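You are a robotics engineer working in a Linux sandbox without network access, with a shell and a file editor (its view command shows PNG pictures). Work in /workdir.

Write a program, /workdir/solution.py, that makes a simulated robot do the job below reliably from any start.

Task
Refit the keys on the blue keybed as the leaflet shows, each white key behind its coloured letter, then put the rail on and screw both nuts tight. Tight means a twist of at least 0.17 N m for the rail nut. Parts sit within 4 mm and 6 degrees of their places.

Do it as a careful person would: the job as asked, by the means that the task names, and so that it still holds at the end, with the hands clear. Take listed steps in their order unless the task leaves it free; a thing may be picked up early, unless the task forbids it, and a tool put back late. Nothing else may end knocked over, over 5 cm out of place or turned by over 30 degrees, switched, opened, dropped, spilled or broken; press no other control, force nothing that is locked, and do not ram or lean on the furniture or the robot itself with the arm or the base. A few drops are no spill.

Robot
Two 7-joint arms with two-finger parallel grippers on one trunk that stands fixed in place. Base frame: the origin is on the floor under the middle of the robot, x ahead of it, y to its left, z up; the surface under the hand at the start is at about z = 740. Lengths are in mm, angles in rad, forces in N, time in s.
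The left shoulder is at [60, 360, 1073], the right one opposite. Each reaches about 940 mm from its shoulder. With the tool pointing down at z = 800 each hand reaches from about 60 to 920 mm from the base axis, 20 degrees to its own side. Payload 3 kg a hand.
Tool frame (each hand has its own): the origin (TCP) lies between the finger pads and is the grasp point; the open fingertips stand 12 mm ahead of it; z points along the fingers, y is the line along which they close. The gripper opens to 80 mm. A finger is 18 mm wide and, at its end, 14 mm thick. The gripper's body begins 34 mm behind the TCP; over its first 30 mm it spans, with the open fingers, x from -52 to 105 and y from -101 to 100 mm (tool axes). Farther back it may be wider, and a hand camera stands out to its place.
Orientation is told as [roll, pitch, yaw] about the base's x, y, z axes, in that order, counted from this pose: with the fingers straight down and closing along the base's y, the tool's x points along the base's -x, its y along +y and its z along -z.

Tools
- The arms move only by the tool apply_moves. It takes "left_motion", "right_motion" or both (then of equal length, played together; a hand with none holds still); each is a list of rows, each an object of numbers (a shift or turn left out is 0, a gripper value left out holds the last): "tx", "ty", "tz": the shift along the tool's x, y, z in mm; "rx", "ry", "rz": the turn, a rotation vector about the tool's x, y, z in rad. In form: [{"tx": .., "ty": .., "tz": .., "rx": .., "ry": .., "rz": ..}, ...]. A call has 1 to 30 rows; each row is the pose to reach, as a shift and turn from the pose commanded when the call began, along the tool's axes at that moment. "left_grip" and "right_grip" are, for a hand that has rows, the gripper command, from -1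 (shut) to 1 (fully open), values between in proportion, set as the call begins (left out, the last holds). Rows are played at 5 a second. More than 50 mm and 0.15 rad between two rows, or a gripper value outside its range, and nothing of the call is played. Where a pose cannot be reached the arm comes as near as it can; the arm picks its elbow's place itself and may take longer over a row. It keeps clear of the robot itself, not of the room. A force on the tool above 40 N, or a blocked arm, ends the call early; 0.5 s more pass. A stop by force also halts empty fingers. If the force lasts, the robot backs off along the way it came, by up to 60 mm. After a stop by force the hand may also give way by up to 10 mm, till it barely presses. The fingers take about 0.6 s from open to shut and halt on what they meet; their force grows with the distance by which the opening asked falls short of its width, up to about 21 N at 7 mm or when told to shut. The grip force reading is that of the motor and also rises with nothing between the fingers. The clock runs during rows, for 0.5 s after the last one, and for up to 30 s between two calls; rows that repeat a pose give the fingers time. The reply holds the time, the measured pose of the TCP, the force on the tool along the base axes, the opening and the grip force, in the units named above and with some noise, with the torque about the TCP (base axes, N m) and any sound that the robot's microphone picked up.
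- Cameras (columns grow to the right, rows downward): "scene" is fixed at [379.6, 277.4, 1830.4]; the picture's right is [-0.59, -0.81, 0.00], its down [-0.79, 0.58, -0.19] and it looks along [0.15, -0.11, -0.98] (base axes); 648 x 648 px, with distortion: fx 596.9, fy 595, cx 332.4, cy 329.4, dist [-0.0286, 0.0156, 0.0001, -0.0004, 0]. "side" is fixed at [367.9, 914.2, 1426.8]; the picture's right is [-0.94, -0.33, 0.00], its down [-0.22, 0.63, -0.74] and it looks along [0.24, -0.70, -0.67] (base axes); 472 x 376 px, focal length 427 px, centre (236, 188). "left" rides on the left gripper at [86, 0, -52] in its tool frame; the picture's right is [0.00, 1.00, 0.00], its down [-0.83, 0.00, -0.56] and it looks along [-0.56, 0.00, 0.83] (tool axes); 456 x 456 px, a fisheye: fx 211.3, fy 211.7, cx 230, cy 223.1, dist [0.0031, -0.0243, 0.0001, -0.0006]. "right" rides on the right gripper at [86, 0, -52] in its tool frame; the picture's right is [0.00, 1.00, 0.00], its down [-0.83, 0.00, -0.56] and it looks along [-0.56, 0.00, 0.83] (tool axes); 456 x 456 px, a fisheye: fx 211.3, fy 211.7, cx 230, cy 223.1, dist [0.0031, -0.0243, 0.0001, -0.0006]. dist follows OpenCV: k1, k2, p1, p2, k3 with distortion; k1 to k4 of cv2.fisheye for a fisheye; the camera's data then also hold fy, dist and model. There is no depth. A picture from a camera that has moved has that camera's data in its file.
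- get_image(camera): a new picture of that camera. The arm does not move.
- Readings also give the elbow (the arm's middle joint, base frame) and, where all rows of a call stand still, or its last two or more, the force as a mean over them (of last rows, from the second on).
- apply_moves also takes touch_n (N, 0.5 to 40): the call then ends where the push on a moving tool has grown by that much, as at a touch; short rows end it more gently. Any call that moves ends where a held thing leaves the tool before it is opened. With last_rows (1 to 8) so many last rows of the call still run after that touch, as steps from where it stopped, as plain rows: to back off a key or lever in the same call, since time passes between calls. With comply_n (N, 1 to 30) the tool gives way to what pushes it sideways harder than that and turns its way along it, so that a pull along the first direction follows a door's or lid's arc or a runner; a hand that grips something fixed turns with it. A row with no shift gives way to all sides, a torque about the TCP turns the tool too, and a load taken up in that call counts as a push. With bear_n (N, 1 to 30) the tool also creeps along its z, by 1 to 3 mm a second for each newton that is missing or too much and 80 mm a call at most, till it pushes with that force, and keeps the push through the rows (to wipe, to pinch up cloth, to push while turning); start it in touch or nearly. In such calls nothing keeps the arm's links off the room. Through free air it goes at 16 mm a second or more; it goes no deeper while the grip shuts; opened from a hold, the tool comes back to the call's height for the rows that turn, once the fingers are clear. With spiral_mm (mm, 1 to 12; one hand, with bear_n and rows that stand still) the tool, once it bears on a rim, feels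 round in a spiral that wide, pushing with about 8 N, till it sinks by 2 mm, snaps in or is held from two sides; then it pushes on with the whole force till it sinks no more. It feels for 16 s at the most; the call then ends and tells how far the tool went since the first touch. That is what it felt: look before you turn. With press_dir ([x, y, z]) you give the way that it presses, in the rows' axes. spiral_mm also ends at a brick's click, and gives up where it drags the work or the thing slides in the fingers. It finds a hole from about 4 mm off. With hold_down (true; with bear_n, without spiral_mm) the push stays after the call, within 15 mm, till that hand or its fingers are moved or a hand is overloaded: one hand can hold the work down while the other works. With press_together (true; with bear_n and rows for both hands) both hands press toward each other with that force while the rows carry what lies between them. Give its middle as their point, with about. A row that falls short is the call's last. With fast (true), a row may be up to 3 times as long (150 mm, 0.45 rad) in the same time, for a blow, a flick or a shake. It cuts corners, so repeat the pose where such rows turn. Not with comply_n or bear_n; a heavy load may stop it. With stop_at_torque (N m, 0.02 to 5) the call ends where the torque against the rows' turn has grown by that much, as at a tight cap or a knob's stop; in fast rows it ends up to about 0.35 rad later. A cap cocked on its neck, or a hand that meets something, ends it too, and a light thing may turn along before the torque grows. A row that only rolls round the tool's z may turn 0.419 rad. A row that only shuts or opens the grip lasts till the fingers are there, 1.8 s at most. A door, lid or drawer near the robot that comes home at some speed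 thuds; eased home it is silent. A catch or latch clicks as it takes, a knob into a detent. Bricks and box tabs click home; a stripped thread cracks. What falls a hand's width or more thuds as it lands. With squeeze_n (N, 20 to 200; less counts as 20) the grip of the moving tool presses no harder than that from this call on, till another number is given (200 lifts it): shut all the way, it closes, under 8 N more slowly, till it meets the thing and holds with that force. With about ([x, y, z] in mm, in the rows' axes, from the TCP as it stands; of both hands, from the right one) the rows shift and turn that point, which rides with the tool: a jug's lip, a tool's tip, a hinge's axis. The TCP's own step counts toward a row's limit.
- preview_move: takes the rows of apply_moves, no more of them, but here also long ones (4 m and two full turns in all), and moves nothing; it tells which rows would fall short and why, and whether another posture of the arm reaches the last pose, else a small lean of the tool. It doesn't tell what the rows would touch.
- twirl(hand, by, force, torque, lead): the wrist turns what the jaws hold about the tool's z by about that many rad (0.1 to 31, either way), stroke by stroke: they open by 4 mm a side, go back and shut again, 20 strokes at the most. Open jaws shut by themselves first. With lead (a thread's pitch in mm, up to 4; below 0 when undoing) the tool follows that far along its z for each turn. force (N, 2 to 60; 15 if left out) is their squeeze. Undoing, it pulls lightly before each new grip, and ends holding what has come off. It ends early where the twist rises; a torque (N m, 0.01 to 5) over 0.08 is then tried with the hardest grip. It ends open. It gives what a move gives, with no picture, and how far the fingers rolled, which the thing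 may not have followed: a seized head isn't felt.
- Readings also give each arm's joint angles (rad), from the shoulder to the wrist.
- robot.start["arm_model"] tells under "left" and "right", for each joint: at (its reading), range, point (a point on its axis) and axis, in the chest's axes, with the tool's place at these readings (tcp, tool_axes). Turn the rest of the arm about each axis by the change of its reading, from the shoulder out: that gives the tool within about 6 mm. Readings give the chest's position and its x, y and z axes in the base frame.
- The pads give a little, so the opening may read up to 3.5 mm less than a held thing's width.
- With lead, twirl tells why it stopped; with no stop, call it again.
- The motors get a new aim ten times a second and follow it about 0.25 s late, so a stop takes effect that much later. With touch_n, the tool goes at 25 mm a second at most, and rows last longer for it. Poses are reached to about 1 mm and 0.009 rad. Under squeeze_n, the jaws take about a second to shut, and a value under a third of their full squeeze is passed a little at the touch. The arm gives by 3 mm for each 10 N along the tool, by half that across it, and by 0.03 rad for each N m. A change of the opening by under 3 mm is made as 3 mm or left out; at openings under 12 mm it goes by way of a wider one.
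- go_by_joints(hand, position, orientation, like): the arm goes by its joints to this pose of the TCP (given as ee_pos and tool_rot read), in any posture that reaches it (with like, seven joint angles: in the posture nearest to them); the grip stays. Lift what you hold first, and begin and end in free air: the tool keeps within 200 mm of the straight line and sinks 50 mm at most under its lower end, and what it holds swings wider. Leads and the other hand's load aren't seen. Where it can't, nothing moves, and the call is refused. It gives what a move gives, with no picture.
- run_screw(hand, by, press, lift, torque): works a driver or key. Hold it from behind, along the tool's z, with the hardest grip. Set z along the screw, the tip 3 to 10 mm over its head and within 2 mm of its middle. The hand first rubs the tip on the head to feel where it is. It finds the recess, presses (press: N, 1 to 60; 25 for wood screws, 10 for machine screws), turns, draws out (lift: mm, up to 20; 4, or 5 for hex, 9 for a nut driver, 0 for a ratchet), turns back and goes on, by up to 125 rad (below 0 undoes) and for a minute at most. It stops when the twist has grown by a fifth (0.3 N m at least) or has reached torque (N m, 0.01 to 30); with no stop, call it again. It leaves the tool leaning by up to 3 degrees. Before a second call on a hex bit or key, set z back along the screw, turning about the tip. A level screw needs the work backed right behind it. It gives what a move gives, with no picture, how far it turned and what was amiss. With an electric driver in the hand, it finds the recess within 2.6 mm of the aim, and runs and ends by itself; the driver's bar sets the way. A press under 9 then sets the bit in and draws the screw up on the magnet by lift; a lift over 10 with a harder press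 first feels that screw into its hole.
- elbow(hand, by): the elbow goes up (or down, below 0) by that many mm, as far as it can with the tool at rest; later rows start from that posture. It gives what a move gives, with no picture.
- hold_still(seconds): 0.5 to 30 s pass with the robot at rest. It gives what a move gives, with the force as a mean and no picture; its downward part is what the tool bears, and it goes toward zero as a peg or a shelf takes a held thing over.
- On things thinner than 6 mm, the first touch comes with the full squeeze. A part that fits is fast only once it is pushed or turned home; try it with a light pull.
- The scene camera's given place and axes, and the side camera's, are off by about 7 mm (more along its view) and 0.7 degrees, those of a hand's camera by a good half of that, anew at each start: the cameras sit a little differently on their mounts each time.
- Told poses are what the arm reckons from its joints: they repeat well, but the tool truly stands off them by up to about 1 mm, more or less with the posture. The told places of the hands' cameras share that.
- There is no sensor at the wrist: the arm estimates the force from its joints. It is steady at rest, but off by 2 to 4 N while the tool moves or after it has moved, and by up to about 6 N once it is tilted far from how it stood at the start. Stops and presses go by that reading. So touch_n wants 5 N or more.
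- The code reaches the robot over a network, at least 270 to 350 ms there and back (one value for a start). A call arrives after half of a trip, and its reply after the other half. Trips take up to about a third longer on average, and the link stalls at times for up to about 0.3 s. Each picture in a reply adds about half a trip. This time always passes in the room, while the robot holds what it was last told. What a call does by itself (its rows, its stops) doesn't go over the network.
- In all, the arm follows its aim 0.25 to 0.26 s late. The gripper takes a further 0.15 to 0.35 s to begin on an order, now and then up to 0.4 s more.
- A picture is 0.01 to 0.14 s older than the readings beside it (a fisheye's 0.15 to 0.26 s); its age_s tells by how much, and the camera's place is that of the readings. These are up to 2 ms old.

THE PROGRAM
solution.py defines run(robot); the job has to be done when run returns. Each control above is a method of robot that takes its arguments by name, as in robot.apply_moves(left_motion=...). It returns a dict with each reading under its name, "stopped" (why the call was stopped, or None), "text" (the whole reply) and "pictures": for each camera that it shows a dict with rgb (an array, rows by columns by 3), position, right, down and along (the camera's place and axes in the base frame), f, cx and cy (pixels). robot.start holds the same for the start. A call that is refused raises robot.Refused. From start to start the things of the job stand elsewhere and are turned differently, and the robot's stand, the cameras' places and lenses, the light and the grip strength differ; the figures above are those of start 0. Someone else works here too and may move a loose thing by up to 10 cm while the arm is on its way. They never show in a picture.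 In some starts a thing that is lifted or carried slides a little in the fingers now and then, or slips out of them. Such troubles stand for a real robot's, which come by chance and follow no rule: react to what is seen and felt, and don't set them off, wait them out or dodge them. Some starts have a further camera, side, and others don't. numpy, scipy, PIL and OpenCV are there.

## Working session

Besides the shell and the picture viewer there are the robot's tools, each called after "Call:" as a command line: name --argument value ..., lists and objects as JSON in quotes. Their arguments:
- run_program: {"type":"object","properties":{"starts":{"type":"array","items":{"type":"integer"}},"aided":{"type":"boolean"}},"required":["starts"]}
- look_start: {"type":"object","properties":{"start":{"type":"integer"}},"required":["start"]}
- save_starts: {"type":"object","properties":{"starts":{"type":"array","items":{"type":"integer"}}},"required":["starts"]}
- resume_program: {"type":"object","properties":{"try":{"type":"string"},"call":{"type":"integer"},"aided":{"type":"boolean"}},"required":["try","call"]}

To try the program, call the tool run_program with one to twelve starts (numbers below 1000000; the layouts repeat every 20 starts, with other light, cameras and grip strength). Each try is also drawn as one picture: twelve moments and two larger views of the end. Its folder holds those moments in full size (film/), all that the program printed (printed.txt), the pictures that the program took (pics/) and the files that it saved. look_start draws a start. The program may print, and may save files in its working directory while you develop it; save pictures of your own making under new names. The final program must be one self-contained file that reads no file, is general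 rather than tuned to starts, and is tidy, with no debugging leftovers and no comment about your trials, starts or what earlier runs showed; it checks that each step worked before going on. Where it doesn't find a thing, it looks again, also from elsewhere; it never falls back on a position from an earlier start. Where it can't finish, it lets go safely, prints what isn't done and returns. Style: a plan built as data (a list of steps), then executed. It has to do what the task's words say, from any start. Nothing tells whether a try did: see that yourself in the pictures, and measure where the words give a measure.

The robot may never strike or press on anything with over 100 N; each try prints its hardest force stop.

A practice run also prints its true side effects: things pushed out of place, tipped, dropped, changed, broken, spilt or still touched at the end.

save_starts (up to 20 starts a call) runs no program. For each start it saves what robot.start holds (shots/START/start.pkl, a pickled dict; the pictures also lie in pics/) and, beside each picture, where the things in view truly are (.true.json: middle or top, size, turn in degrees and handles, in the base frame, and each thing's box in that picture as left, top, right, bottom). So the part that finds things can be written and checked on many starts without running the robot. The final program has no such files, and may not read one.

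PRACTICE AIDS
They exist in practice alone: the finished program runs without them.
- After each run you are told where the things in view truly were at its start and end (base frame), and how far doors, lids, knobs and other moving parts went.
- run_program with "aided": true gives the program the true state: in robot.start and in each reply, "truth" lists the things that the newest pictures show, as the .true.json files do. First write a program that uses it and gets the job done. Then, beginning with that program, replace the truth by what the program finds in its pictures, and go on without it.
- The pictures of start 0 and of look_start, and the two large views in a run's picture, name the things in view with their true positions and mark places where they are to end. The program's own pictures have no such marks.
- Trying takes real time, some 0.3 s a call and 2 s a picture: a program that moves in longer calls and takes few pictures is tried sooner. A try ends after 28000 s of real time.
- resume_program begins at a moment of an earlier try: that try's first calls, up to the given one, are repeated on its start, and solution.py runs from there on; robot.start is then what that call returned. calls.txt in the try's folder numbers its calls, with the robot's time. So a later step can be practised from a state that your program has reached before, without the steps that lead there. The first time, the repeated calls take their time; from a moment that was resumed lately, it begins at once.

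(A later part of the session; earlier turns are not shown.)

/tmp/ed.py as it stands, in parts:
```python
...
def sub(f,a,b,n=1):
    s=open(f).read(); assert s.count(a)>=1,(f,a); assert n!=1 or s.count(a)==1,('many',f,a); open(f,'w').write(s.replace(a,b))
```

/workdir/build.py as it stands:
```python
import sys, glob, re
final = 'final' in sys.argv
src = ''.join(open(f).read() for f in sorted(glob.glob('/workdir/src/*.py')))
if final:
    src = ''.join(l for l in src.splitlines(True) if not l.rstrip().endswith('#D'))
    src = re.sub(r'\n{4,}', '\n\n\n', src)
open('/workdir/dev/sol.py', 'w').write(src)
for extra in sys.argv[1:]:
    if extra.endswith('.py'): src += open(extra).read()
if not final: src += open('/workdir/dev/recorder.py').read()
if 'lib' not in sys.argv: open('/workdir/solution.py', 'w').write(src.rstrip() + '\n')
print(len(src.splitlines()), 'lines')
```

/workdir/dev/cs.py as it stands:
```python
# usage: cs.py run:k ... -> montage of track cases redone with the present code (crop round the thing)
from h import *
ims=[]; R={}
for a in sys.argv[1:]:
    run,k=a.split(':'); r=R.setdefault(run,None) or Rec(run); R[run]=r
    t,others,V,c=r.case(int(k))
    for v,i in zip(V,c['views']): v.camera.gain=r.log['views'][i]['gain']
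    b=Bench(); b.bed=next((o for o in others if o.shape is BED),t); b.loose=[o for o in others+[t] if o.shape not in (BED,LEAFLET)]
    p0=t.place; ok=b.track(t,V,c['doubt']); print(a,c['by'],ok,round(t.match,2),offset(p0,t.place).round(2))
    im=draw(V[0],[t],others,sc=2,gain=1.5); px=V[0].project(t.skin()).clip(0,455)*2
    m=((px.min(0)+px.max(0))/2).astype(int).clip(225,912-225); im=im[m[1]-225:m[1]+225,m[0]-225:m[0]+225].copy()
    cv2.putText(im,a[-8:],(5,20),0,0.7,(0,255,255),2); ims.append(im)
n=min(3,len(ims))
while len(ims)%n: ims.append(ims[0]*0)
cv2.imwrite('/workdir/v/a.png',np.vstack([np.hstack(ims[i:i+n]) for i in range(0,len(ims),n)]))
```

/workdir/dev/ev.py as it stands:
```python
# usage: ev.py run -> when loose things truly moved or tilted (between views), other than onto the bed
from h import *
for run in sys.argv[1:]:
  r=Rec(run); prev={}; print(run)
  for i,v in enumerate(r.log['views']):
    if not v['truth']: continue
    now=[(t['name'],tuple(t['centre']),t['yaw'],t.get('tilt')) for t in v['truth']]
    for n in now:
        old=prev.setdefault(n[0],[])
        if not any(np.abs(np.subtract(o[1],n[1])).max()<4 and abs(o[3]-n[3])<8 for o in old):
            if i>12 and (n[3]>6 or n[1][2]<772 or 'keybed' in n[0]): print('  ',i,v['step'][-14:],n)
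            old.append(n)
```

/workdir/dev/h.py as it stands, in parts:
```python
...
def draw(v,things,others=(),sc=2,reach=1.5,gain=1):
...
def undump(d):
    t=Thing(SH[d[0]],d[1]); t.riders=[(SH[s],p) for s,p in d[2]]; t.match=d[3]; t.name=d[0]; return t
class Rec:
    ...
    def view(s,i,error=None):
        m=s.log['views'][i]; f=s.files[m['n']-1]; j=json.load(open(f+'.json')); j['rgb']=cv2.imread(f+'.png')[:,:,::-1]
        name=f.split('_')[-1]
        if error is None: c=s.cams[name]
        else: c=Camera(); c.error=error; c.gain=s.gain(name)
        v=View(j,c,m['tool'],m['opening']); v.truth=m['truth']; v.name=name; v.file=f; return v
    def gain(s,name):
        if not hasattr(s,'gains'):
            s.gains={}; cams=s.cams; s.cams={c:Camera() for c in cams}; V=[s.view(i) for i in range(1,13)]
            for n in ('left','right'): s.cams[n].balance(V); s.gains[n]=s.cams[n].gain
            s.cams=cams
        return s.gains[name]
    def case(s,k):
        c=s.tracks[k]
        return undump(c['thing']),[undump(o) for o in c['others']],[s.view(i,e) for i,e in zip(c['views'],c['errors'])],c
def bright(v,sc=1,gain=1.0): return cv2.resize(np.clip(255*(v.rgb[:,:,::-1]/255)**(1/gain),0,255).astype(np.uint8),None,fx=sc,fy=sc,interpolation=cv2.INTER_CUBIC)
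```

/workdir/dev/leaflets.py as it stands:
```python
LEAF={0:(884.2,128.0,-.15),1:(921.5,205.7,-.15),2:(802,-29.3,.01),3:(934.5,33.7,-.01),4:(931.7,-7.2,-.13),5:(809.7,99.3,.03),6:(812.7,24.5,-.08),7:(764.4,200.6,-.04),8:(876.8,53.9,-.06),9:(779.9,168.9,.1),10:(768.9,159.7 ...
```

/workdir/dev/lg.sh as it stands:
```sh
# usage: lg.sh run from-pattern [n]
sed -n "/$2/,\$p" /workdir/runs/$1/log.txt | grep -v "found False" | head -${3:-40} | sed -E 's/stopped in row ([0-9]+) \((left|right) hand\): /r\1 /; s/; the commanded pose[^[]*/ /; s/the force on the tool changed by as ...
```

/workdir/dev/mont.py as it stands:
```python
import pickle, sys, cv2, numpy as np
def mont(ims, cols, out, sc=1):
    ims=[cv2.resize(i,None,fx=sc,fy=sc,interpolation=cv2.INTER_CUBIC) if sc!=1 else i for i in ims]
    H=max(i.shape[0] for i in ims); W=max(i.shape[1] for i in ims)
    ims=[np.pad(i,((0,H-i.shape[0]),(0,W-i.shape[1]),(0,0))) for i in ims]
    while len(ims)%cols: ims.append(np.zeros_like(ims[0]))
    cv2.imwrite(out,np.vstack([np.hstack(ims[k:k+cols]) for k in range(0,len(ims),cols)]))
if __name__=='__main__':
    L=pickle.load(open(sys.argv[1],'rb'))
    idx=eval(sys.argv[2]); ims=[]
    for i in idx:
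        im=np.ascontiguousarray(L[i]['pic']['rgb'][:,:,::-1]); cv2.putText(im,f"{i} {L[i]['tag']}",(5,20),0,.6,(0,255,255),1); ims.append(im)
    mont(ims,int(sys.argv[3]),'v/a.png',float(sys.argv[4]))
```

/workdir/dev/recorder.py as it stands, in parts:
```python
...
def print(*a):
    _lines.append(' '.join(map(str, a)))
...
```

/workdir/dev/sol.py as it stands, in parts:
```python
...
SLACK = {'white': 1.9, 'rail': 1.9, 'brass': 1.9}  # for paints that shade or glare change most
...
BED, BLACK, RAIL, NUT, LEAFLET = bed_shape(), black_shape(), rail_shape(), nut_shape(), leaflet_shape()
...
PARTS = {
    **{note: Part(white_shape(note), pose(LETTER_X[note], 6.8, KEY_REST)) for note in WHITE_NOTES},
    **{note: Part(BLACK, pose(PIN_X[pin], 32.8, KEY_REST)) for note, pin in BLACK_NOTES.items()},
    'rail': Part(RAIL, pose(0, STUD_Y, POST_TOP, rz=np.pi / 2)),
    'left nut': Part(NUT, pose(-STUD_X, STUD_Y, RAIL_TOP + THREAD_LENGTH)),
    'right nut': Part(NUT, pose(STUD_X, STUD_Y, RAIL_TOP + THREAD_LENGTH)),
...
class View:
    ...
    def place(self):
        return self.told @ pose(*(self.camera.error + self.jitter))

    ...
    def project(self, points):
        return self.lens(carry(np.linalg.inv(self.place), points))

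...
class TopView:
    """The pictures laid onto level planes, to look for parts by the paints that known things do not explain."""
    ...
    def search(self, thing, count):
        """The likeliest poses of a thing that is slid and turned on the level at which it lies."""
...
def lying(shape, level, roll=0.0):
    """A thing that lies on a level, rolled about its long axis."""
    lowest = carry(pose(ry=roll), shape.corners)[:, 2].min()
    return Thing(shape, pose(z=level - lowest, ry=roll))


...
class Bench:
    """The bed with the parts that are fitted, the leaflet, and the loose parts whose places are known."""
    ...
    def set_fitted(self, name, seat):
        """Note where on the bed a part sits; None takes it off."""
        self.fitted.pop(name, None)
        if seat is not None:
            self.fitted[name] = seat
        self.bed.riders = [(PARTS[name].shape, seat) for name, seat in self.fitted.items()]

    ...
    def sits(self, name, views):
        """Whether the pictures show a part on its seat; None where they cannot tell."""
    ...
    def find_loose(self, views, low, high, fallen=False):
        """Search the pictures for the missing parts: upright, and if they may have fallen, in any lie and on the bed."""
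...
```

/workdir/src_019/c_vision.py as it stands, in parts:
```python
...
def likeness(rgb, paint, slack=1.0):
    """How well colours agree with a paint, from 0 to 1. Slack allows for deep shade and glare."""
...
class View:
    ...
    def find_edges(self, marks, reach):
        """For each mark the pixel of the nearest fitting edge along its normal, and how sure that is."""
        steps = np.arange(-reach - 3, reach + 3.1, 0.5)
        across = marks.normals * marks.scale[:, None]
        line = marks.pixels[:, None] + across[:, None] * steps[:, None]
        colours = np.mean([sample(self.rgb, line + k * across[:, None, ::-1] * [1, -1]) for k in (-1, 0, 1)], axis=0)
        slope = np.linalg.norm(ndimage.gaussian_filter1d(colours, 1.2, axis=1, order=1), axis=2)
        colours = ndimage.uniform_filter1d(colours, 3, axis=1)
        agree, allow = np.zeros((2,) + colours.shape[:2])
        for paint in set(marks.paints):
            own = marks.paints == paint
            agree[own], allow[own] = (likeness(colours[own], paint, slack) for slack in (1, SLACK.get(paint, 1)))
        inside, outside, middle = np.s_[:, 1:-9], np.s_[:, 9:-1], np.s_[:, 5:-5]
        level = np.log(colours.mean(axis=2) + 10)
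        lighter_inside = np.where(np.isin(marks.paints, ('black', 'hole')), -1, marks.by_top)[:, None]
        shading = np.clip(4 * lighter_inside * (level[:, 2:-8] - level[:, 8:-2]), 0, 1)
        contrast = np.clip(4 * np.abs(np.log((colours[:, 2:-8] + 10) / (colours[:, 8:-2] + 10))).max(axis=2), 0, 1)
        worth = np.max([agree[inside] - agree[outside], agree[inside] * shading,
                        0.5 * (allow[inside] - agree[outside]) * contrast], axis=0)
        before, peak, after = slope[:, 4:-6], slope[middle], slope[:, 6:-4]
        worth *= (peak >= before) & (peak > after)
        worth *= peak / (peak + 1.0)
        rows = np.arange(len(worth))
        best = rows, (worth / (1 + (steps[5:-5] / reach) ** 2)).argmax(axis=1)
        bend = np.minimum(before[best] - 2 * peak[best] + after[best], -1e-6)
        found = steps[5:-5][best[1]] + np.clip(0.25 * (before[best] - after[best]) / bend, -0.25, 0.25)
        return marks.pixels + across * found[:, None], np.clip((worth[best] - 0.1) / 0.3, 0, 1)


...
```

View /workdir/v/a.png

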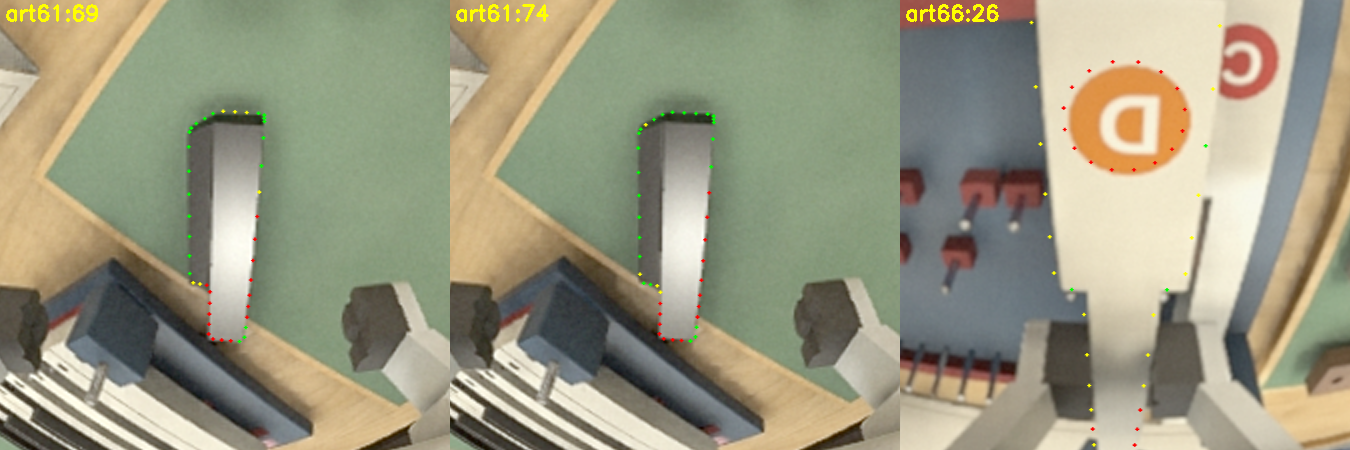

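```bash
cd /workdir/dev; cat t32.sh; cat t32.py; cat s15.sh; cat /tmp/ed.py; ls
```

```text
cd /workdir; python3 build.py lib >/dev/null; cd dev; python3 t32.py 0 & python3 t32.py 1; wait; python3 - <<'P'
import pickle,numpy as np
np.set_printoptions(precision=2,suppress=True,linewidth=170)
O=sum((pickle.load(open(f'/tmp/b{h}.pkl','rb')) for h in(0,1)),[])
for key in sorted({o[:2] for o in O}):
    L=[o for o in O if o[:2]==key]; good=sorted((o for o in L if o[2]==0 and o[4]<3),key=lambda o:o[3]); bad=sorted((o for o in L if o[4]>=3.5),key=lambda o:-o[3])
    lost=sum(o[2]==0 and o[4]>=3 and o[7]<5 for o in L)
    print(*key,len(good),'lost',lost,'right',np.array([o[3] for o in good[:3]+[good[len(good)//2]]]),good[0][6],'sd',np.std([o[5] for o in good],axis=0),'wrong',np.array([o[3] for o in bad[:3]]),np.array([o[4] for o in bad[:3]]))
P
# benchmark of tracks: right vs wrong matches. usage: t32.py half
from h import *
import collections, sol
sol.print=lambda *a:None
half=int(sys.argv[1]); out=[]; rng=np.random.default_rng(half)
runs=sorted(glob.glob('/workdir/runs/01[3-9]_*/rec.pkl'))[half::2]
for run in runs:
    r=Rec(run.split('/')[-2]); cnt=collections.Counter()
    for k,c in enumerate(r.tracks):
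        if len(c['views'])!=1 or c['thing'][0]=='leaflet': continue
        vv=r.log['views'][c['views'][0]]; tr=vv['truth']; name=c['thing'][0]; kind=undump(c['thing']).shape.kind; by=c['by']
        if not tr: continue
        if kind=='bed': by='held' if vv['opening']<40 else 'open'
        if by=='pick' and vv['opening']<60: by='between'
        cnt[kind,by]+=1
        if cnt[kind,by]>(2 if kind=='bed' else 3) and (c['after'][3]>.7 or cnt[kind,by,0]>2): continue
        cnt[kind,by,0]+=c['after'][3]<=.7
        t,others,V,c=r.case(k); v=V[0]; v.rgb=v.rgb/v.camera.gain*vv['gain']
        T=[u for u in truth_things(tr) if u.name==name]
        if kind=='nut' and by!='see_nut' or by=='see_held': T=[undump(c['after'])] if c['after'][3]>.4 else []
        if not T: continue
        p0=t.place; t0=min(T,key=lambda u:np.linalg.norm(u.place[:3,3]-p0[:3,3])); d0=np.linalg.norm(t0.place[:3,3]-p0[:3,3])
        if kind=='nut' and d0>8: continue
        b=Bench(); b.bed=next((o for o in others if o.shape is BED),t); b.loose=[o for o in others+[t] if o.shape not in (BED,LEAFLET)]
        GOOD_MATCH[kind]=0
        for trial in range(1 if by in('see_held','see_nut') else 2):
            t.place=p0@pose(*rng.normal(size=3)*(10,14,0),rz=rng.normal()*.12) if trial else p0
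            b.track(t,V,c['doubt']); off=min(np.abs(offset(u.place,tw)*[1,.6,.5,0,0,60*(kind!='nut')]).max() for u in T for tw in twins(t.shape,t.place))
            out.append((kind,by,trial,float(t.match),float(off),offset(t0.place,t.place)[:3],r.run[4:]+':'+str(k),d0))
pickle.dump(out,open(f'/tmp/b{half}.pkl','wb'))
cd /workdir/dev; (python3 t15.py $1 > /tmp/a.txt 2>&1 & python3 t15.py $2 > /tmp/b.txt 2>&1; wait); cat /tmp/a.txt /tmp/b.txt | grep -oE "MISSING.*|WRONG.*|Error.*" | tr '\n' ' '; cat /tmp/a.txt /tmp/b.txt | python3 -c "
import sys,re,collections
d=collections.defaultdict(list)
for l in sys.stdin:
    w=l.split()
    if w[:1]==['found']: d[w[2],w[1]].append(float(w[-2]))
    if w[:1]==['bed']: d['bed','True'].append(float(w[-1]))
for k in sorted(d): print(k,len(d[k]),sorted(d[k])[:6] if k[1]=='True' else sorted(d[k])[-6:])
"
import re
def sub(f,a,b,n=1):
    s=open(f).read(); assert s.count(a)>=1,(f,a); assert n!=1 or s.count(a)==1,('many',f,a); open(f,'w').write(s.replace(a,b))
ba.py
ba19.pkl
cam19.pkl
col.pkl
col2.pkl
cs.py
ev.py
fd.py
fit0.pkl
fit1.pkl
fit13.pkl
fit14.pkl
fit17.pkl
fit7.pkl
geo.py
h.py
leaflets.py
lg.sh
m2.py
m2.sh
mock.py
mont.py
recorder.py
s15.sh
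sol.py
stack.py
t1.py
t10.py
t11.py
t12.py
t13.py
t14.py
t15.py
t16.py
t17.py
t18.py
t19.py
t2.py
t20.py
t21.py
t22.py
t23.py
t24.py
t25.py
t26.py
t27.py
t28.py
t29.py
t3.py
t30.py
t31.py
t32.py
t32.sh
t4.py
t5.py
t6.py
t7.py
tr.py
tu.py
vw.py
when.py
where.py
x_capture.py
x_drop.py
x_meet.py
x_resume.py
x_slip.py
x_twist.py
x_twist2.py
xlib.py
```

```bash
cd /workdir; cp -r src src_021; time sh dev/t32.sh | grep black; python3 - <<'E'
import sys; sys.path.insert(0,'/tmp')
from ed import sub
sub('src/c_vision.py',"""            agree[own], allow[own] = (likeness(colours[own], paint, slack) for slack in (1, SLACK.get(paint, 1)))
""","""            agree[own], allow[own] = (likeness(colours[own], paint, slack) for slack in (1, SLACK.get(paint, 1)))
            if paint == 'black':  # under glare
                allow[own] = np.maximum(allow[own], likeness(colours[own], 'white'))
""")
E
sh dev/t32.sh | grep black; cd dev; python3 cs.py 020_start61:69 020_start61:74
```

```text
black between 47 lost 1 right [0.64 0.65 0.68 0.82] start27:89 sd [0.67 1.28 1.2 ] wrong [0.85 0.82 0.69] [130.92 128.7    6.15]
black between 47 lost 1 right [0.64 0.65 0.68 0.82] start27:89 sd [0.67 1.28 1.2 ] wrong [0.85 0.82 0.69] [130.92 128.7    6.15]
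020_start61:69 pick True 0.72 [-1.16  0.48  0.44 -0.   -0.   -0.01]
020_start61:74 pick True 0.71 [-0.24 -0.12  0.42  0.   -0.   -0.  ]Traceback (most recent call last):
  File "<stdin>", line 7, in <module>
IndexError: list index out of range

real	1m15.507s
user	2m4.857s
sys	0m9.532s
Traceback (most recent call last):
  File "<stdin>", line 7, in <module>
IndexError: list index out of range
```

```bash
cd /workdir; sed -i 's/^    lost=sum/    if not good: continue\n    lost=sum/' dev/t32.sh; sh dev/t32.sh | cut -c1-170; cp src/c_vision.py /tmp/c_new.py; cp src_021/c_vision.py src/; sh dev/t32.sh | grep black | cut -c1-170;  cp /tmp/c_new.py src/c_vision.py
```

```text
bed held 61 lost 0 right [0.07 0.4  0.5  0.77] start39:10 sd [0.85 0.7  1.  ] wrong [0.37 0.33 0.33] [ 6.58 28.9  27.71]
bed open 50 lost 0 right [0.6  0.65 0.66 0.75] start27:109 sd [0.69 0.69 1.01] wrong [0.3  0.26 0.26] [13.53 14.8  27.28]
black between 47 lost 1 right [0.64 0.65 0.68 0.82] start27:89 sd [0.67 1.28 1.2 ] wrong [0.85 0.82 0.69] [130.92 128.7    6.15]
black pick 42 lost 1 right [0.   0.66 0.72 0.84] start39:2 sd [0.64 1.29 1.09] wrong [0.94 0.94 0.89] [  5.9    6.85 130.39]
black see_held 51 lost 1 right [0.   0.   0.62 0.82] start39:4 sd [0.1  0.08 0.06] wrong [0.29] [5.13]
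nut between 34 lost 0 right [0.77 0.78 0.79 0.87] start53:79 sd [0.04 0.08 0.07] wrong [0.22 0.15 0.13] [ 9.44  9.86 11.82]
nut pick 37 lost 0 right [0.78 0.78 0.81 0.91] start48:87 sd [0.06 0.12 0.09] wrong [0.27 0.18 0.16] [ 7.62  7.48 12.46]
nut see_held 29 lost 0 right [0.75 0.75 0.76 0.86] start22:78 sd [0.03 0.2  0.12] wrong [] []
nut see_nut 39 lost 0 right [0.68 0.69 0.71 0.83] start39:30 sd [0.74 0.72 0.63] wrong [] []
rail between 19 lost 0 right [0.69 0.72 0.72 0.8 ] start43:76 sd [0.76 0.8  0.86] wrong [0.65 0.6  0.38] [5.51 5.28 4.95]
rail pick 19 lost 0 right [0.74 0.82 0.86 0.89] start39:1 sd [0.69 0.68 0.87] wrong [0.57 0.57 0.57] [14.26 10.95 11.09]
rail see_held 21 lost 0 right [0.62 0.65 0.67 0.77] start24:73 sd [0.13 0.33 0.43] wrong [] []
white between 47 lost 0 right [0.75 0.9  0.94 0.98] start50:9 sd [0.64 0.78 1.12] wrong [0.52 0.49 0.49] [11.64 16.97 12.05]
white pick 48 lost 0 right [0.72 0.98 0.98 0.98] start50:8 sd [0.71 0.85 1.04] wrong [0.5  0.48 0.44] [11.4  10.81 10.51]
white see_held 48 lost 0 right [0.55 0.68 0.69 0.85] start45:19 sd [0.17 0.05 0.1 ] wrong [] []
black between 47 lost 1 right [0.64 0.65 0.68 0.82] start27:89 sd [0.67 1.28 1.2 ] wrong [0.85 0.82 0.69] [130.92 128.7    6.15]
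black pick 42 lost 1 right [0.   0.66 0.72 0.84] start39:2 sd [0.64 1.29 1.09] wrong [0.94 0.94 0.89] [  5.9    6.85 130.39]
black see_held 51 lost 1 right [0.   0.   0.62 0.82] start39:4 sd [0.1  0.08 0.06] wrong [0.29] [5.13]
```

```bash
cd /workdir/dev; cat > t33.py <<'E'
# sits() for black keys on recorded views: fitted ones vs empty slots
from h import *
import sol
sol.print=lambda *a:None
out=[]
for run in sys.argv[1:]:
    r=Rec(run)
    for k,c in enumerate(r.tracks):
        if c['thing'][0]!='bed' or not c['ok'] or r.log['views'][c['views'][0]]['opening']<60: continue
        bed=undump(c['after']); n=len(bed.riders)
        if not 7<=n<=12: continue
        t,others,V,c=r.case(k)
        for v,i in zip(V,c['views']): v.rgb=v.rgb/v.camera.gain*r.log['views'][i]['gain']
        b=Bench(); b.bed=bed; names=list(PARTS)
        for nm in names[:n+1]: b.set_fitted(nm,PARTS[nm].seat)
        for i in range(8,13):
            res=b.sits(names[i],V); out.append((i<=n,res,b.last[0],b.last[1]))
for there in (True,False):
    L=[o for o in out if o[0]==there]; print('there',there,{res:sum(o[1] is res for o in L) for res in (True,None,False)},np.sort([o[2] for o in L])[-6:])
E
cd ..; python3 build.py lib; cd dev; R="021_start103 021_start105 021_start108 021_start116 021_start118 019_start43 019_start50"; python3 t33.py $R; cd ..; cp src_021/c_vision.py src/; python3 build.py lib; cp /tmp/c_new.py src/c_vision.py; cd dev; python3 t33.py $R; cd ..; python3 build.py lib
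```

```text
1755 lines
there True {True: 59, None: 49, False: 1} [0.87 0.88 0.88 0.88 0.9  0.91]
there False {True: 0, None: 83, False: 23} [0.32 0.33 0.33 0.34 0.35 0.36]
1753 lines
there True {True: 59, None: 49, False: 1} [0.87 0.88 0.88 0.88 0.9  0.91]
there False {True: 0, None: 83, False: 23} [0.31 0.33 0.33 0.34 0.35 0.36]
1755 lines
```

```bash
cd /workdir/dev; sh lg.sh 020_start61 "A sharp 0" 24; sh lg.sh 020_start72 "DROP" 8; python3 ev.py 020_start72 020_start66 020_start67; cat tu.py | head -40
```

```text
fit the black key A sharp 0 692
fit the black key A sharp: the part is not to be seen
fit the black key A sharp 1 692
 look again None
 elbow [-0.031, -0.459, -0.494, 2.627, -0.262, 0.941, -0.325] 
fit the black key A sharp: the part is not to be seen
fit the black key A sharp 2 748
 look again None
 elbow [-0.443, -0.398, -0.091, 2.621, -0.042, 0.918, -0.506] 
fit the black key A sharp: the part is not to be seen
fit the black key A sharp 3 832
 look again None
 found True black [792. 14. 756.] roll 1.56 pitch 0 19 0.59 0.75
fit the black key A sharp: there is no free place for the part
fit the black key A sharp 4 946
fit the black key A sharp: there is no free place for the part
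fit the black key A sharp 5 950
fit the black key A sharp: there is no free place for the part
fit the black key A sharp 6 955
fit the black key A sharp: there is no free place for the part
fit the black key A sharp 7 959
fit the black key A sharp: there is no free place for the part
Not done: fit the black key A sharp; check the keys
 DROP D 11 21 [506. 174. 795.]
fit the white key D: the part slipped out of the fingers
fit the white key D 1 139
 look again [507.43 154.869 799.788]
fit the white key D: the part is not to be seen
fit the white key D 2 154
 look again None
fit the white key D: the part is not to be seen
020_start72
020_start66
   20 he white key D ('orange dot key', (571.0, 379.0, 759.0), -89.0, 0)
   25 he white key D ('orange dot key', (581.0, 362.0, 759.0), -97.0, 0)
   74 ck key G sharp ('black key', (595.0, -49.0, 764.0), -90.0, 89)
020_start67
   23 he white key C ('red dot key', (416.0, 194.0, 750.0), 0.0, 0)
   67 ck key F sharp ('black key', (552.0, 321.0, 746.0), 140.0, 90)
# usage: tu.py run name i j k -> truth of things with that name in those views
from h import *
r=Rec(sys.argv[1])
for a in sys.argv[3:]:
    print(a,[(t['centre'],t['yaw'],t.get('tilt')) for t in r.log['views'][int(a)]['truth'] if sys.argv[2] in t['name']])
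```

```bash
cd /workdir/dev; cat mock.py m2.py m2.sh
```

```text
"""Kinematic stand-in for the robot: perfect moves, truth instead of vision. Catches logic errors and collisions."""
import sys, pickle, json, builtins, traceback
sys.path.insert(0,'/workdir/dev')
import sol
from h import *
from leaflets import LEAF
class Refused(Exception): pass
def gap(a,b,within=5): return Solids([a]).gap(b,within)
class Mock:
    Refused=Refused
    def __init__(s,layout,events=()):
        s.start=pickle.load(open(f'/workdir/shots/{layout}/start.pkl','rb')); s.start.setdefault('stopped',None)
        tr={}
        for f in glob.glob(f'/workdir/shots/{layout}/pics/*.true.json'):
            j=json.load(open(f))
            for t in (j['things'] if isinstance(j,dict) else j): tr[t['name'],tuple(t['centre'])]=t
        s.things=truth_things(tr.values()); s.bed=[t for t in s.things if t.shape is BED][0]
        nut=[t for t in s.things if t.shape is NUT][0]; s.things.append(Thing(NUT,nut.place@pose(55))); s.things[-1].name='nut'
        x,y,yaw=LEAF[layout]; s.leaflet=Thing(LEAFLET,pose(x,y,740,rz=yaw)); s.leaflet.name='leaflet'; s.things.append(s.leaflet)
        s.trays=[pose(*np.median([t.place[:3,3] for t in s.things if sg*(t.place[1,3]-s.bed.place[1,3])>0 and t.shape.kind=='white'],axis=0)) for sg in(1,-1)]
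        s.tool={h:toolpose(s.start,h) for h in ('left','right')}; s.open={h:80. for h in s.tool}; s.held={h:None for h in s.tool}
        s.clock=0; s.calls=0; s.pics=0; s.warn=[]; s.events=list(events); s.carries=0; s.turned={}; s.worst=99; s.way=0; s.hooks=[]
        s.pic=dict(s.start['pictures']['left']); s.pic['rgb']=np.zeros((8,8,3),np.uint8)
    def reply(s,stopped=None,text=''):
        r=dict(clock=s.clock,stopped=stopped,text=text or stopped or '',pictures={c:s.pic for c in('left','right','scene')}); s.calls+=1
        for h,T in s.tool.items():
            r[h+'_ee_pos']=T[:3,3].tolist(); r[h+'_tool_rot']=Rotation.from_matrix((T@R0)[:3,:3]).as_euler('xyz').tolist(); r[h+'_width']=s.open[h]; r[h+'_force']=r[h+'_torque']=[0,0,0]
            r[h+'_finger_force']=41; r[h+'_elbow']=s.arms[h].shoulder+(0,0,300); r[h+'_joint angles']=[0]*7
        for k in list(s.hooks):
            if k(s): s.hooks.remove(k)
        return r
    def get_image(s,camera): s.clock+=.5; s.pics+=1; return s.reply()
    def hold_still(s,seconds): s.clock+=seconds; return s.reply()
    def elbow(s,**k): return s.reply()
    def say(s,m):
        m=f'{s.job.step}: {m}'
        if m not in s.warn: s.warn.append(m)
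    def grip(s,h,w):
        T=s.tool[h]
        if s.held[h] and w>s.open[h]+1:
            t=s.held[h][0]; s.held[h]=None
            if not any(v and v[0] is t for v in s.held.values()): s.drop(t)
        if w<s.open[h] and not s.held[h]:
            for t in s.things:
                p=grid(np.linspace(-9,9,7),np.arange(-s.open[h]/2,s.open[h]/2,.5),np.linspace(-8,12,11)); p=p[Solids([t]).distance(carry(T,p))<0]
                if len(p) and np.ptp(p[:,1])>w:
                    s.held[h]=(t,np.linalg.inv(T)@t.place); s.open[h]=np.ptp(p[:,1])+.2; s.carries+=1; s.way=0; t.seat=0; return
        if not s.held[h]: s.open[h]=w
    def drop(s,t):
        if t is s.bed: return
        for n,(sh,seat) in PARTS.items():
            for tw in twins(sh,s.bed.place@seat):
                o=offset(tw,t.place)
                if sh is t.shape and np.abs(o[:2]).max()<2 and -2<o[2]<16 and np.abs(o[3:5 if sh is NUT else 6]).max()<.05:
                    t.place=tw; t.seat=n; return
        low=t.skin()[:,2].min()
        if low>s.floor(t)+7: s.say(f'released in the air at {low:.0f}')
        t.place=raised(t.place,s.floor(t)-low)
    def on_tray(s,p): return np.min([np.max(np.abs(p[:,:2]-T[:2,3]-(48,0))-(142,135),axis=1) for T in s.trays],axis=0)
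    def floor(s,t): return 749 if s.on_tray(t.place[None,:3,3])[0]<0 else 740
    def hits(s,h):
        t=s.held[h] and s.held[h][0]
        others=[o for o in s.things if o is not t and np.linalg.norm(o.place[:3,3]-s.tool[h][:3,3])<(330 if o is not s.leaflet else 600)]
        hand=Thing(hand_shape(round(s.open[h])),s.tool[h]); out=[]; H=Solids([hand])
        if hand.skin()[:,2].min()<740: out.append('hand-table')
        out+=[f'hand-{o.name}' for o in others if H.gap(o,1)<-.3]
        g='left' if h=='right' else 'right'
        if H.gap(Thing(hand_shape(round(s.open[g])),s.tool[g]),3)<1: out.append('hand-hand')
        if t and t is not s.bed:
            if t.skin()[:,2].min()<s.floor(t)-1: out.append('held-floor')
            T=Solids([t])
            out+=[f'held-{o.name}' for o in others if T.gap(o,1)<-2.1 and not (o is s.bed and abs(offset(s.bed.place,t.place)[1]-PARTS_Y[t.shape.kind])<3)]
        return out
    def apply_moves(s,left_motion=None,right_motion=None,left_grip=None,right_grip=None,touch_n=None,**kw):
        stop=None
        for h,rows,g in (('left',left_motion,left_grip),('right',right_motion,right_grip)):
            if not rows: continue
            if not 1<=len(rows)<=30: raise Refused('rows')
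            P=[s.tool[h]]+[s.tool[h]@pose(*[r.get(k,0) for k in('tx','ty','tz','rx','ry','rz')]) for r in rows]
            for a,b in zip(P,P[1:]):
                o=offset(a,b)
                if np.linalg.norm(o[:3])>50 or np.linalg.norm(o[3:])>.15: s.say('row too long'); raise Refused('long')
            if g is not None: s.grip(h,40*(g+1))
            s.clock+=1
            for a,b in zip(P,P[1:]):
                o=offset(a,b); d=np.linalg.norm(o[:3]); n=int(d/(2 if touch_n else 15))+1; s.clock+=max(.2,d/25 if touch_n else 0)
                sp=s.arms[h].spare(b); s.worst=min(s.worst,sp)
                if sp<0: s.say(f'{h} out of reach')
                for i in range(1,n+1):
                    s.tool[h]=a@pose(*o*i/n)
                    if s.held[h]:
                        t,rel=s.held[h]; t.place=s.tool[h]@rel; s.way+=d/n
                        for e in s.events:
                            if e[0]==s.carries and s.way>e[1] and t is not s.bed:
                                s.events.remove(e); s.held[h]=None; s.open[h]=0; e[2](s,t); return s.reply('the held thing left the tool')
                    hit=s.hits(h)
                    if hit:
                        if hit!=['held-floor'] or not touch_n: s.say(f'{h} {hit} touch={touch_n}')
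                        if touch_n:
                            s.tool[h]=a@pose(*o*(i-1)/n)
                            if s.held[h]: s.held[h][0].place=s.tool[h]@s.held[h][1]
                            return s.reply('the force on the tool changed')
        return s.reply()
    def twirl(s,hand,by,lead,**kw):
        t=min((t for t in s.things if t.shape is NUT),key=lambda t:np.linalg.norm(t.place[:3,3]-s.tool[hand][:3,3]))
        left=37.5-s.turned.get(t,0); d=min(by,left); s.turned[t]=s.turned.get(t,0)+d; t.place=raised(t.place,-d/6.25); s.tool[hand]=raised(s.tool[hand],-d/10); s.clock+=4*d+3; s.open[hand]=32
        if gap(s.leaflet,Thing(SWEPT,s.tool[hand]))<0: s.say('twirl-leaflet')
        r=s.reply(None,'stopped: the twist at the wrist rose to the torque asked for' if left<by else 'twirled'); r['fingers rolled']=d; return r
PARTS_Y=dict(white=6.8,black=32.8,rail=82,nut=82)
def install(m):
    def track(self,thing,views,doubt,*a,**k):
        c=[(np.abs(offset(thing.place,tw)*[1,1,1,60,30,60]).max(),tw) for t in m.things if t.shape is thing.shape for tw in twins(t.shape,t.place)]
        if thing.shape is NUT: c=[(np.abs(thing.place[:3,3]-tw[:3,3]).max()+30*np.abs(thing.place[:3,2]-tw[:3,2]).max()+.01*d,tw) for d,tw in c]
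        d,tw=min(c,key=lambda c:c[0]); ok=d<max(8,3*max(doubt[:3])); thing.match=.9*ok; thing.evidence=20 if ok else -20
        if ok: thing.place=tw.copy()
        return ok
    def find_bed(self,*a,**k): self.bed.place=m.bed.place.copy(); self.bed.match=.9; return True
    def find_loose(self,views,low,high,*a,**k):
        for t in m.things:
            if t.shape in self.missing() and (t.place[:2,3]>low).all() and (t.place[:2,3]<high).all() and not self.buried(t,.1) and not any(np.abs(u.place-t.place).max()<5 for u in self.loose):
                self.loose.append(Thing(t.shape,t.place.copy()))
    def sits(self,name,views):
        self.last=None; return any(getattr(t,'seat',0)==name for t in m.things)
    Bench.track=track; Bench.find_bed=find_bed; Bench.find_loose=find_loose; Bench.sits=sits; Bench.calibrate=lambda *a:None; Camera.balance=lambda *a:None
    TopView.search=lambda self,thing,count:[m.bed.place.copy()]
    def paint_at(self,paint,p):
        d=m.on_tray(p); x0=m.trays[0][0,3]
        return 1.*(d<-3) if paint=='mat' else 1.*((d>8)&(p[:,0]>x0-130)&(p[:,0]<x0+220))
    TopView.paint_at=paint_at
def trial(layout,events=(),verbose=False,steps=None,hooks=(),tag=''):
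    m=Mock(layout,events); m.hooks=list(hooks); install(m); lines=[]; t0=time.time()
    sol.print=lambda *a:lines.append(' '.join(map(str,a)))
    job=Job(m); m.arms={a.name:a for a in job.arms}; m.job=job; plan=PLAN if steps is None else [PLAN[i] for i in steps]
    try:
        job.execute(plan); ok=all(job.is_done(s) for s in plan); job.clear_hands()
    except Exception: lines.append('CRASH: '+traceback.format_exc()[-600:]); ok=False
    print(layout,tag,'OK' if ok else 'FAILED','seated',len({getattr(t,'seat',0) for t in m.things}-{0}),'clock',round(m.clock),'calls',m.calls,'pics',m.pics,'carries',m.carries,'spare',round(m.worst),'cpu',round(time.time()-t0),m.warn[:6],[l[:700] for l in lines if l[0]!=' ' and ': ' in l][:4],flush=True)
    if verbose: print('\n'.join(l[:170] for l in lines))
    return m
if __name__=='__main__':
    for l in eval(sys.argv[1]): trial(l,verbose=len(sys.argv)>2)
# mock with tumbles: m2.py seed count
from mock import *
def tumble(rng,info):
    def f(m,t):
        q=rng.choice([1,3,1,3,2] if t.shape.kind=='white' else [1,3] if t.shape is BLACK else [2,2,0] if t.shape is NUT else [0])
        for _ in range(200):
            p=pose(*t.place[:2,3]+rng.normal(size=2)*25,rz=heading(t.place)+rng.normal()*.4,ry=0)@pose(ry=q*np.pi/2); u=Thing(t.shape,p)
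            u.place=raised(p,m.floor(u)-u.skin()[:,2].min())
            if Solids([o for o in m.things if o is not t]).gap(u)>1: break
        else:
            u.place=raised(u.place,Solids([o for o in m.things if o is not t]).lift(u.skin(),.5))
        t.place=u.place; info.append((t.name,int(q),t.place[:3,3].round().tolist(),round(float(heading(t.place)),1)))
    return f
def one(seed,verbose=False):
    rng=np.random.default_rng(seed); info=[]; layout=seed%20
    k=int(rng.choice([1,3,5,8,9,11,13,14,15,16]))+(layout in(1,3,4,13,15))+(layout==4)
    return trial(layout,[(k,rng.uniform(30,260),tumble(rng,info))],tag=(seed,info),verbose=verbose)
if __name__=='__main__':
    for seed in eval(sys.argv[1]): one(seed,len(sys.argv)>2)
cd /workdir; python3 build.py lib >/dev/null; cd dev; (timeout 570 python3 m2.py "$1" > /tmp/a.txt 2>&1 & timeout 570 python3 m2.py "$2" > /tmp/b.txt 2>&1; wait); cat /tmp/a.txt /tmp/b.txt | sed -E "s/calls [0-9]+ pics [0-9]+ //; s/fit the (white|black) key//g; s/'[^']*slipped out of the fingers',? ?//; s/\.0//g; s/^[0-9]+ //; s/ clock [0-9]+//" | cut -c1-330
```

```bash
cd /workdir/dev; cat where.py; for s in 66 67 72; do grep -E "DROP|found True" ../runs/020_start$s/log.txt | tail -4 | cut -c1-110; done; python3 - <<'E'
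from h import *
ims=[]
for run,k in (('020_start66',3),('020_start67',4),('020_start72',1)):
    r=Rec(run); f=r.log['finds'][k]; print(f['views'],(f['low']+f['high'])/2, f['things'][0][1][:3,3])
    for i in f['views'][-3:-1]:
        v=r.view(i); im=bright(v,2,1.3); p=v.project(np.r_[(f['low']+f['high'])/2,760][None])[0]*2
        m=p.astype(int).clip(225,912-225); ims.append(im[m[1]-225:m[1]+225,m[0]-225:m[0]+225])
cv2.imwrite('/workdir/v/a.png',np.vstack([np.hstack(ims[0::2]),np.hstack(ims[1::2])]))
E
```

```text
# usage: where.py run:x,y,z ... -> the best recorded late view of that point
from h import *
ims=[]
for a in sys.argv[1:]:
    run,p=a.split(':'); r=Rec(run); p=np.array(eval(p),float); n=len(r.log['views']); best=[]
    for i in range(max(1,n-30),n):
        m=r.log['views'][i]
        if m['tool'] is None: continue
        v=r.view(i,m['error']); ray=v.place[:3,3]-p
        if v.shows(p[None])[0]: best.append((np.linalg.norm(ray)+.5*np.linalg.norm(v.project(p[None])[0]-228),i,v))
    _,i,v=min(best,key=lambda b:b[0]); c=(v.project(p[None])[0]*2).astype(int).clip(225,912-225)
    im=bright(v,2,1.3)[c[1]-225:c[1]+225,c[0]-225:c[0]+225].copy(); cv2.putText(im,f'{run[-2:]} v{i}',(5,20),0,0.7,(0,255,255),2); ims.append(im)
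    print(run,[(t['name'],t['centre'],t['yaw'],t['tilt'],t['foot_top_z']) for t in v.truth if np.linalg.norm(t['centre']-p)<6])
n=min(3,len(ims))
while len(ims)%n: ims.append(ims[0]*0)
cv2.imwrite('/workdir/v/a.png',np.vstack([np.hstack(ims[i:i+n]) for i in range(0,len(ims),n)]))
  found True white [580. 363. 749.] roll 0.01 pitch -0.0 71 0.98 1.0
  DROP G sharp 8 17 [595. -80. 796.]
  found True black [595. -63. 765.] roll -1.55 pitch -0.0 30 0.64 1.0
  found True black [595. -63. 765.] roll -1.57 pitch -0.0 15 0.68 1.0
  DROP F sharp 9 19 [541. 345. 807.]
  found True black [555. 307. 749.] roll -1.7 pitch -0.01 35 0.71 1.0
  found True black [632. 238. 788.] roll -3.14 pitch -0.01 40 0.82 0.96
  found True black [555. 307. 748.] roll -1.68 pitch -0.01 15 0.73 1.0
  found True black [ 681. -243.  747.] roll -0.01 pitch -0.01 27 0.96 0.75
  found True nut [ 680. -359.  747.] roll 0.01 pitch 0.01 14 0.83 1.0
  found True nut [ 681. -414.  746.] roll 0.0 pitch 0.01 7 0.77 0.99
  DROP D 11 21 [506. 174. 795.]
[74, 75, 76, 77, 78] [593.174 -58.031] [625.76   61.969 740.225]
[94, 95, 96, 97, 98] [555.265 306.86 ] [586.408 198.864 740.228]
[20, 21, 22, 23, 24] [507.43  154.869] [560.159 -16.719 739.823]
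```

View /workdir/v/a.png

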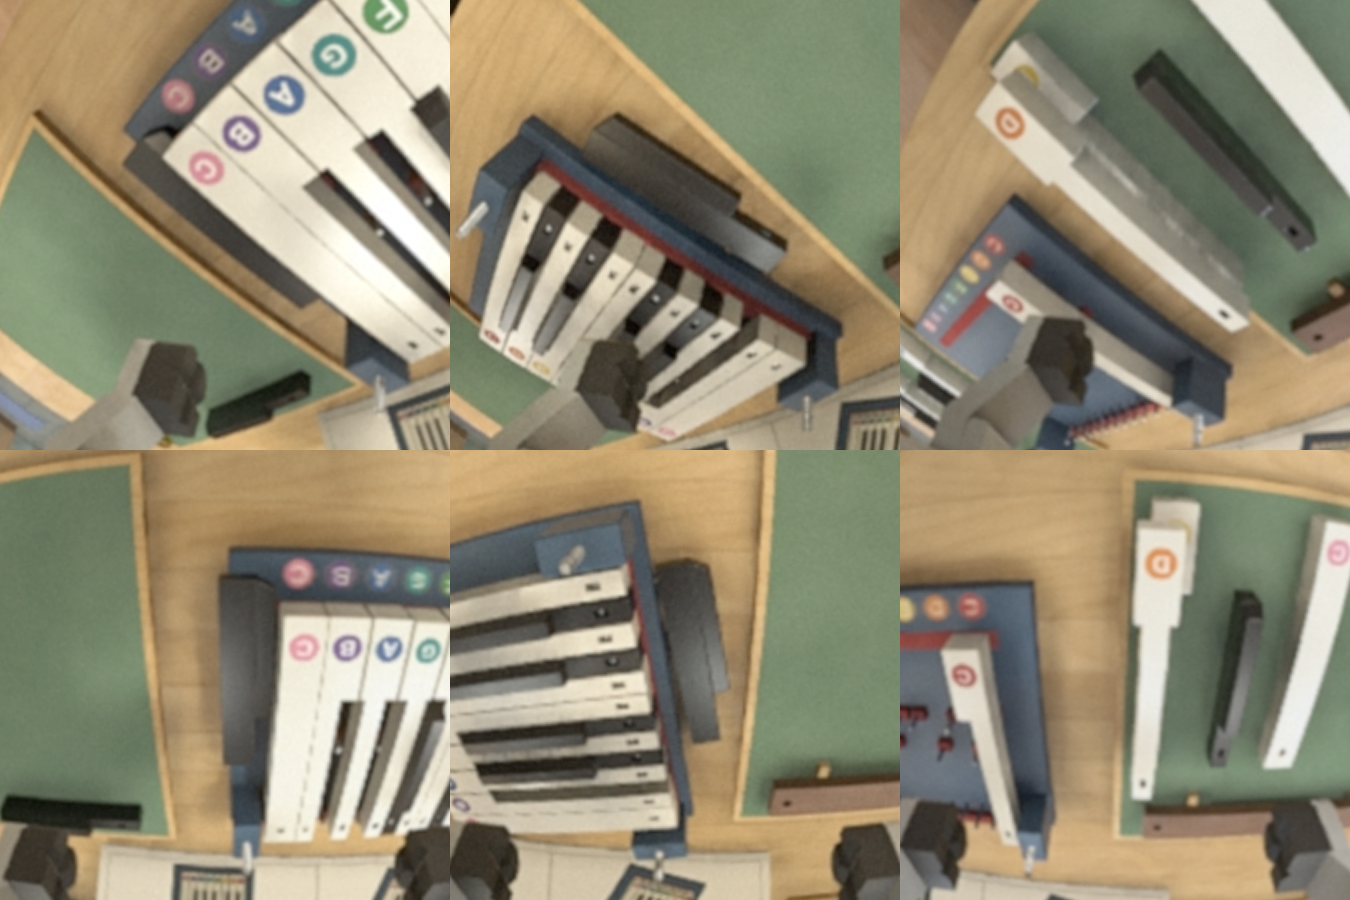

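```bash
cd /workdir/dev; cat > t34.py <<'E'
from h import *
import sol
r=Rec(sys.argv[1]); f=r.log['finds'][0]; V=[r.view(i,e) for i,e in zip(f['views'],f['errors'])]
for v,i in zip(V,f['views']): v.rgb=v.rgb/v.camera.gain*r.gain(v.name)
T=[undump(t) for t in f['things']]; b=Bench(); b.bed=T[0]; b.leaflet=T[1]; sol.print=lambda *a:None
b.find_loose(V,f['low'],f['high'])
for t,h,ro in b.tried:
    if t.shape in (RAIL,NUT): print(t.shape.kind,t.place[:3,3].round(),round(t.match,2),round(t.evidence),getattr(t,'ground',None))
top=TopView(V,f['low'],f['high'],[b.bed,b.leaflet])
for sh in (RAIL,NUT):
    P=top.search(lying(sh,b.level+6),6); print(sh.kind,[(p[:2,3].round().tolist(),round(float(s),2)) for p,s in zip(P,top.last)])
ims=[draw(V[i],[t for t,_,_ in b.tried if t.shape in(RAIL,NUT)],sc=1) for i in (0,2,6,8)]
cv2.imwrite('/workdir/v/a.png',np.vstack([np.hstack(ims[:2]),np.hstack(ims[2:])]))
E
python3 t34.py 021_start116; for s in 103 105 108 109 111 112 116 118; do grep -o "missing.*" ../runs/021_start$s/log.txt; done; grep -ho "missing.*" ../runs/0{19,20}*/log.txt | sort | uniq -c
```

```text
rail [684. 359. 749.] 0.76 11 1.0
rail [ 351. -396.  741.] 0.36 -11 None
rail [ 350. -328.  739.] 0.36 -15 None
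rail [ 350. -191.  739.] 0.33 -28 None
nut [ 690. -368.  746.] 0.0 0 None
nut [ 681. -311.  748.] 0.93 10 0.9861111111111112
nut [442. 239. 751.] 0.12 -47 None
rail [([680.0, 358.0], 0.59), ([318.0, -488.0], 0.36), ([355.0, -402.0], 0.35), ([268.0, -452.0], 0.32), ([355.0, -322.0], 0.3), ([305.0, 608.0], 0.29)]
nut [([690.0, -368.0], 0.81), ([690.0, -315.0], 0.8), ([468.0, 100.0], 0.12), ([445.0, 235.0], 0.11)]
missing []
missing []
missing []
missing []
missing []
missing []
missing ['rail', 'nut']
missing []
     16 missing []
```

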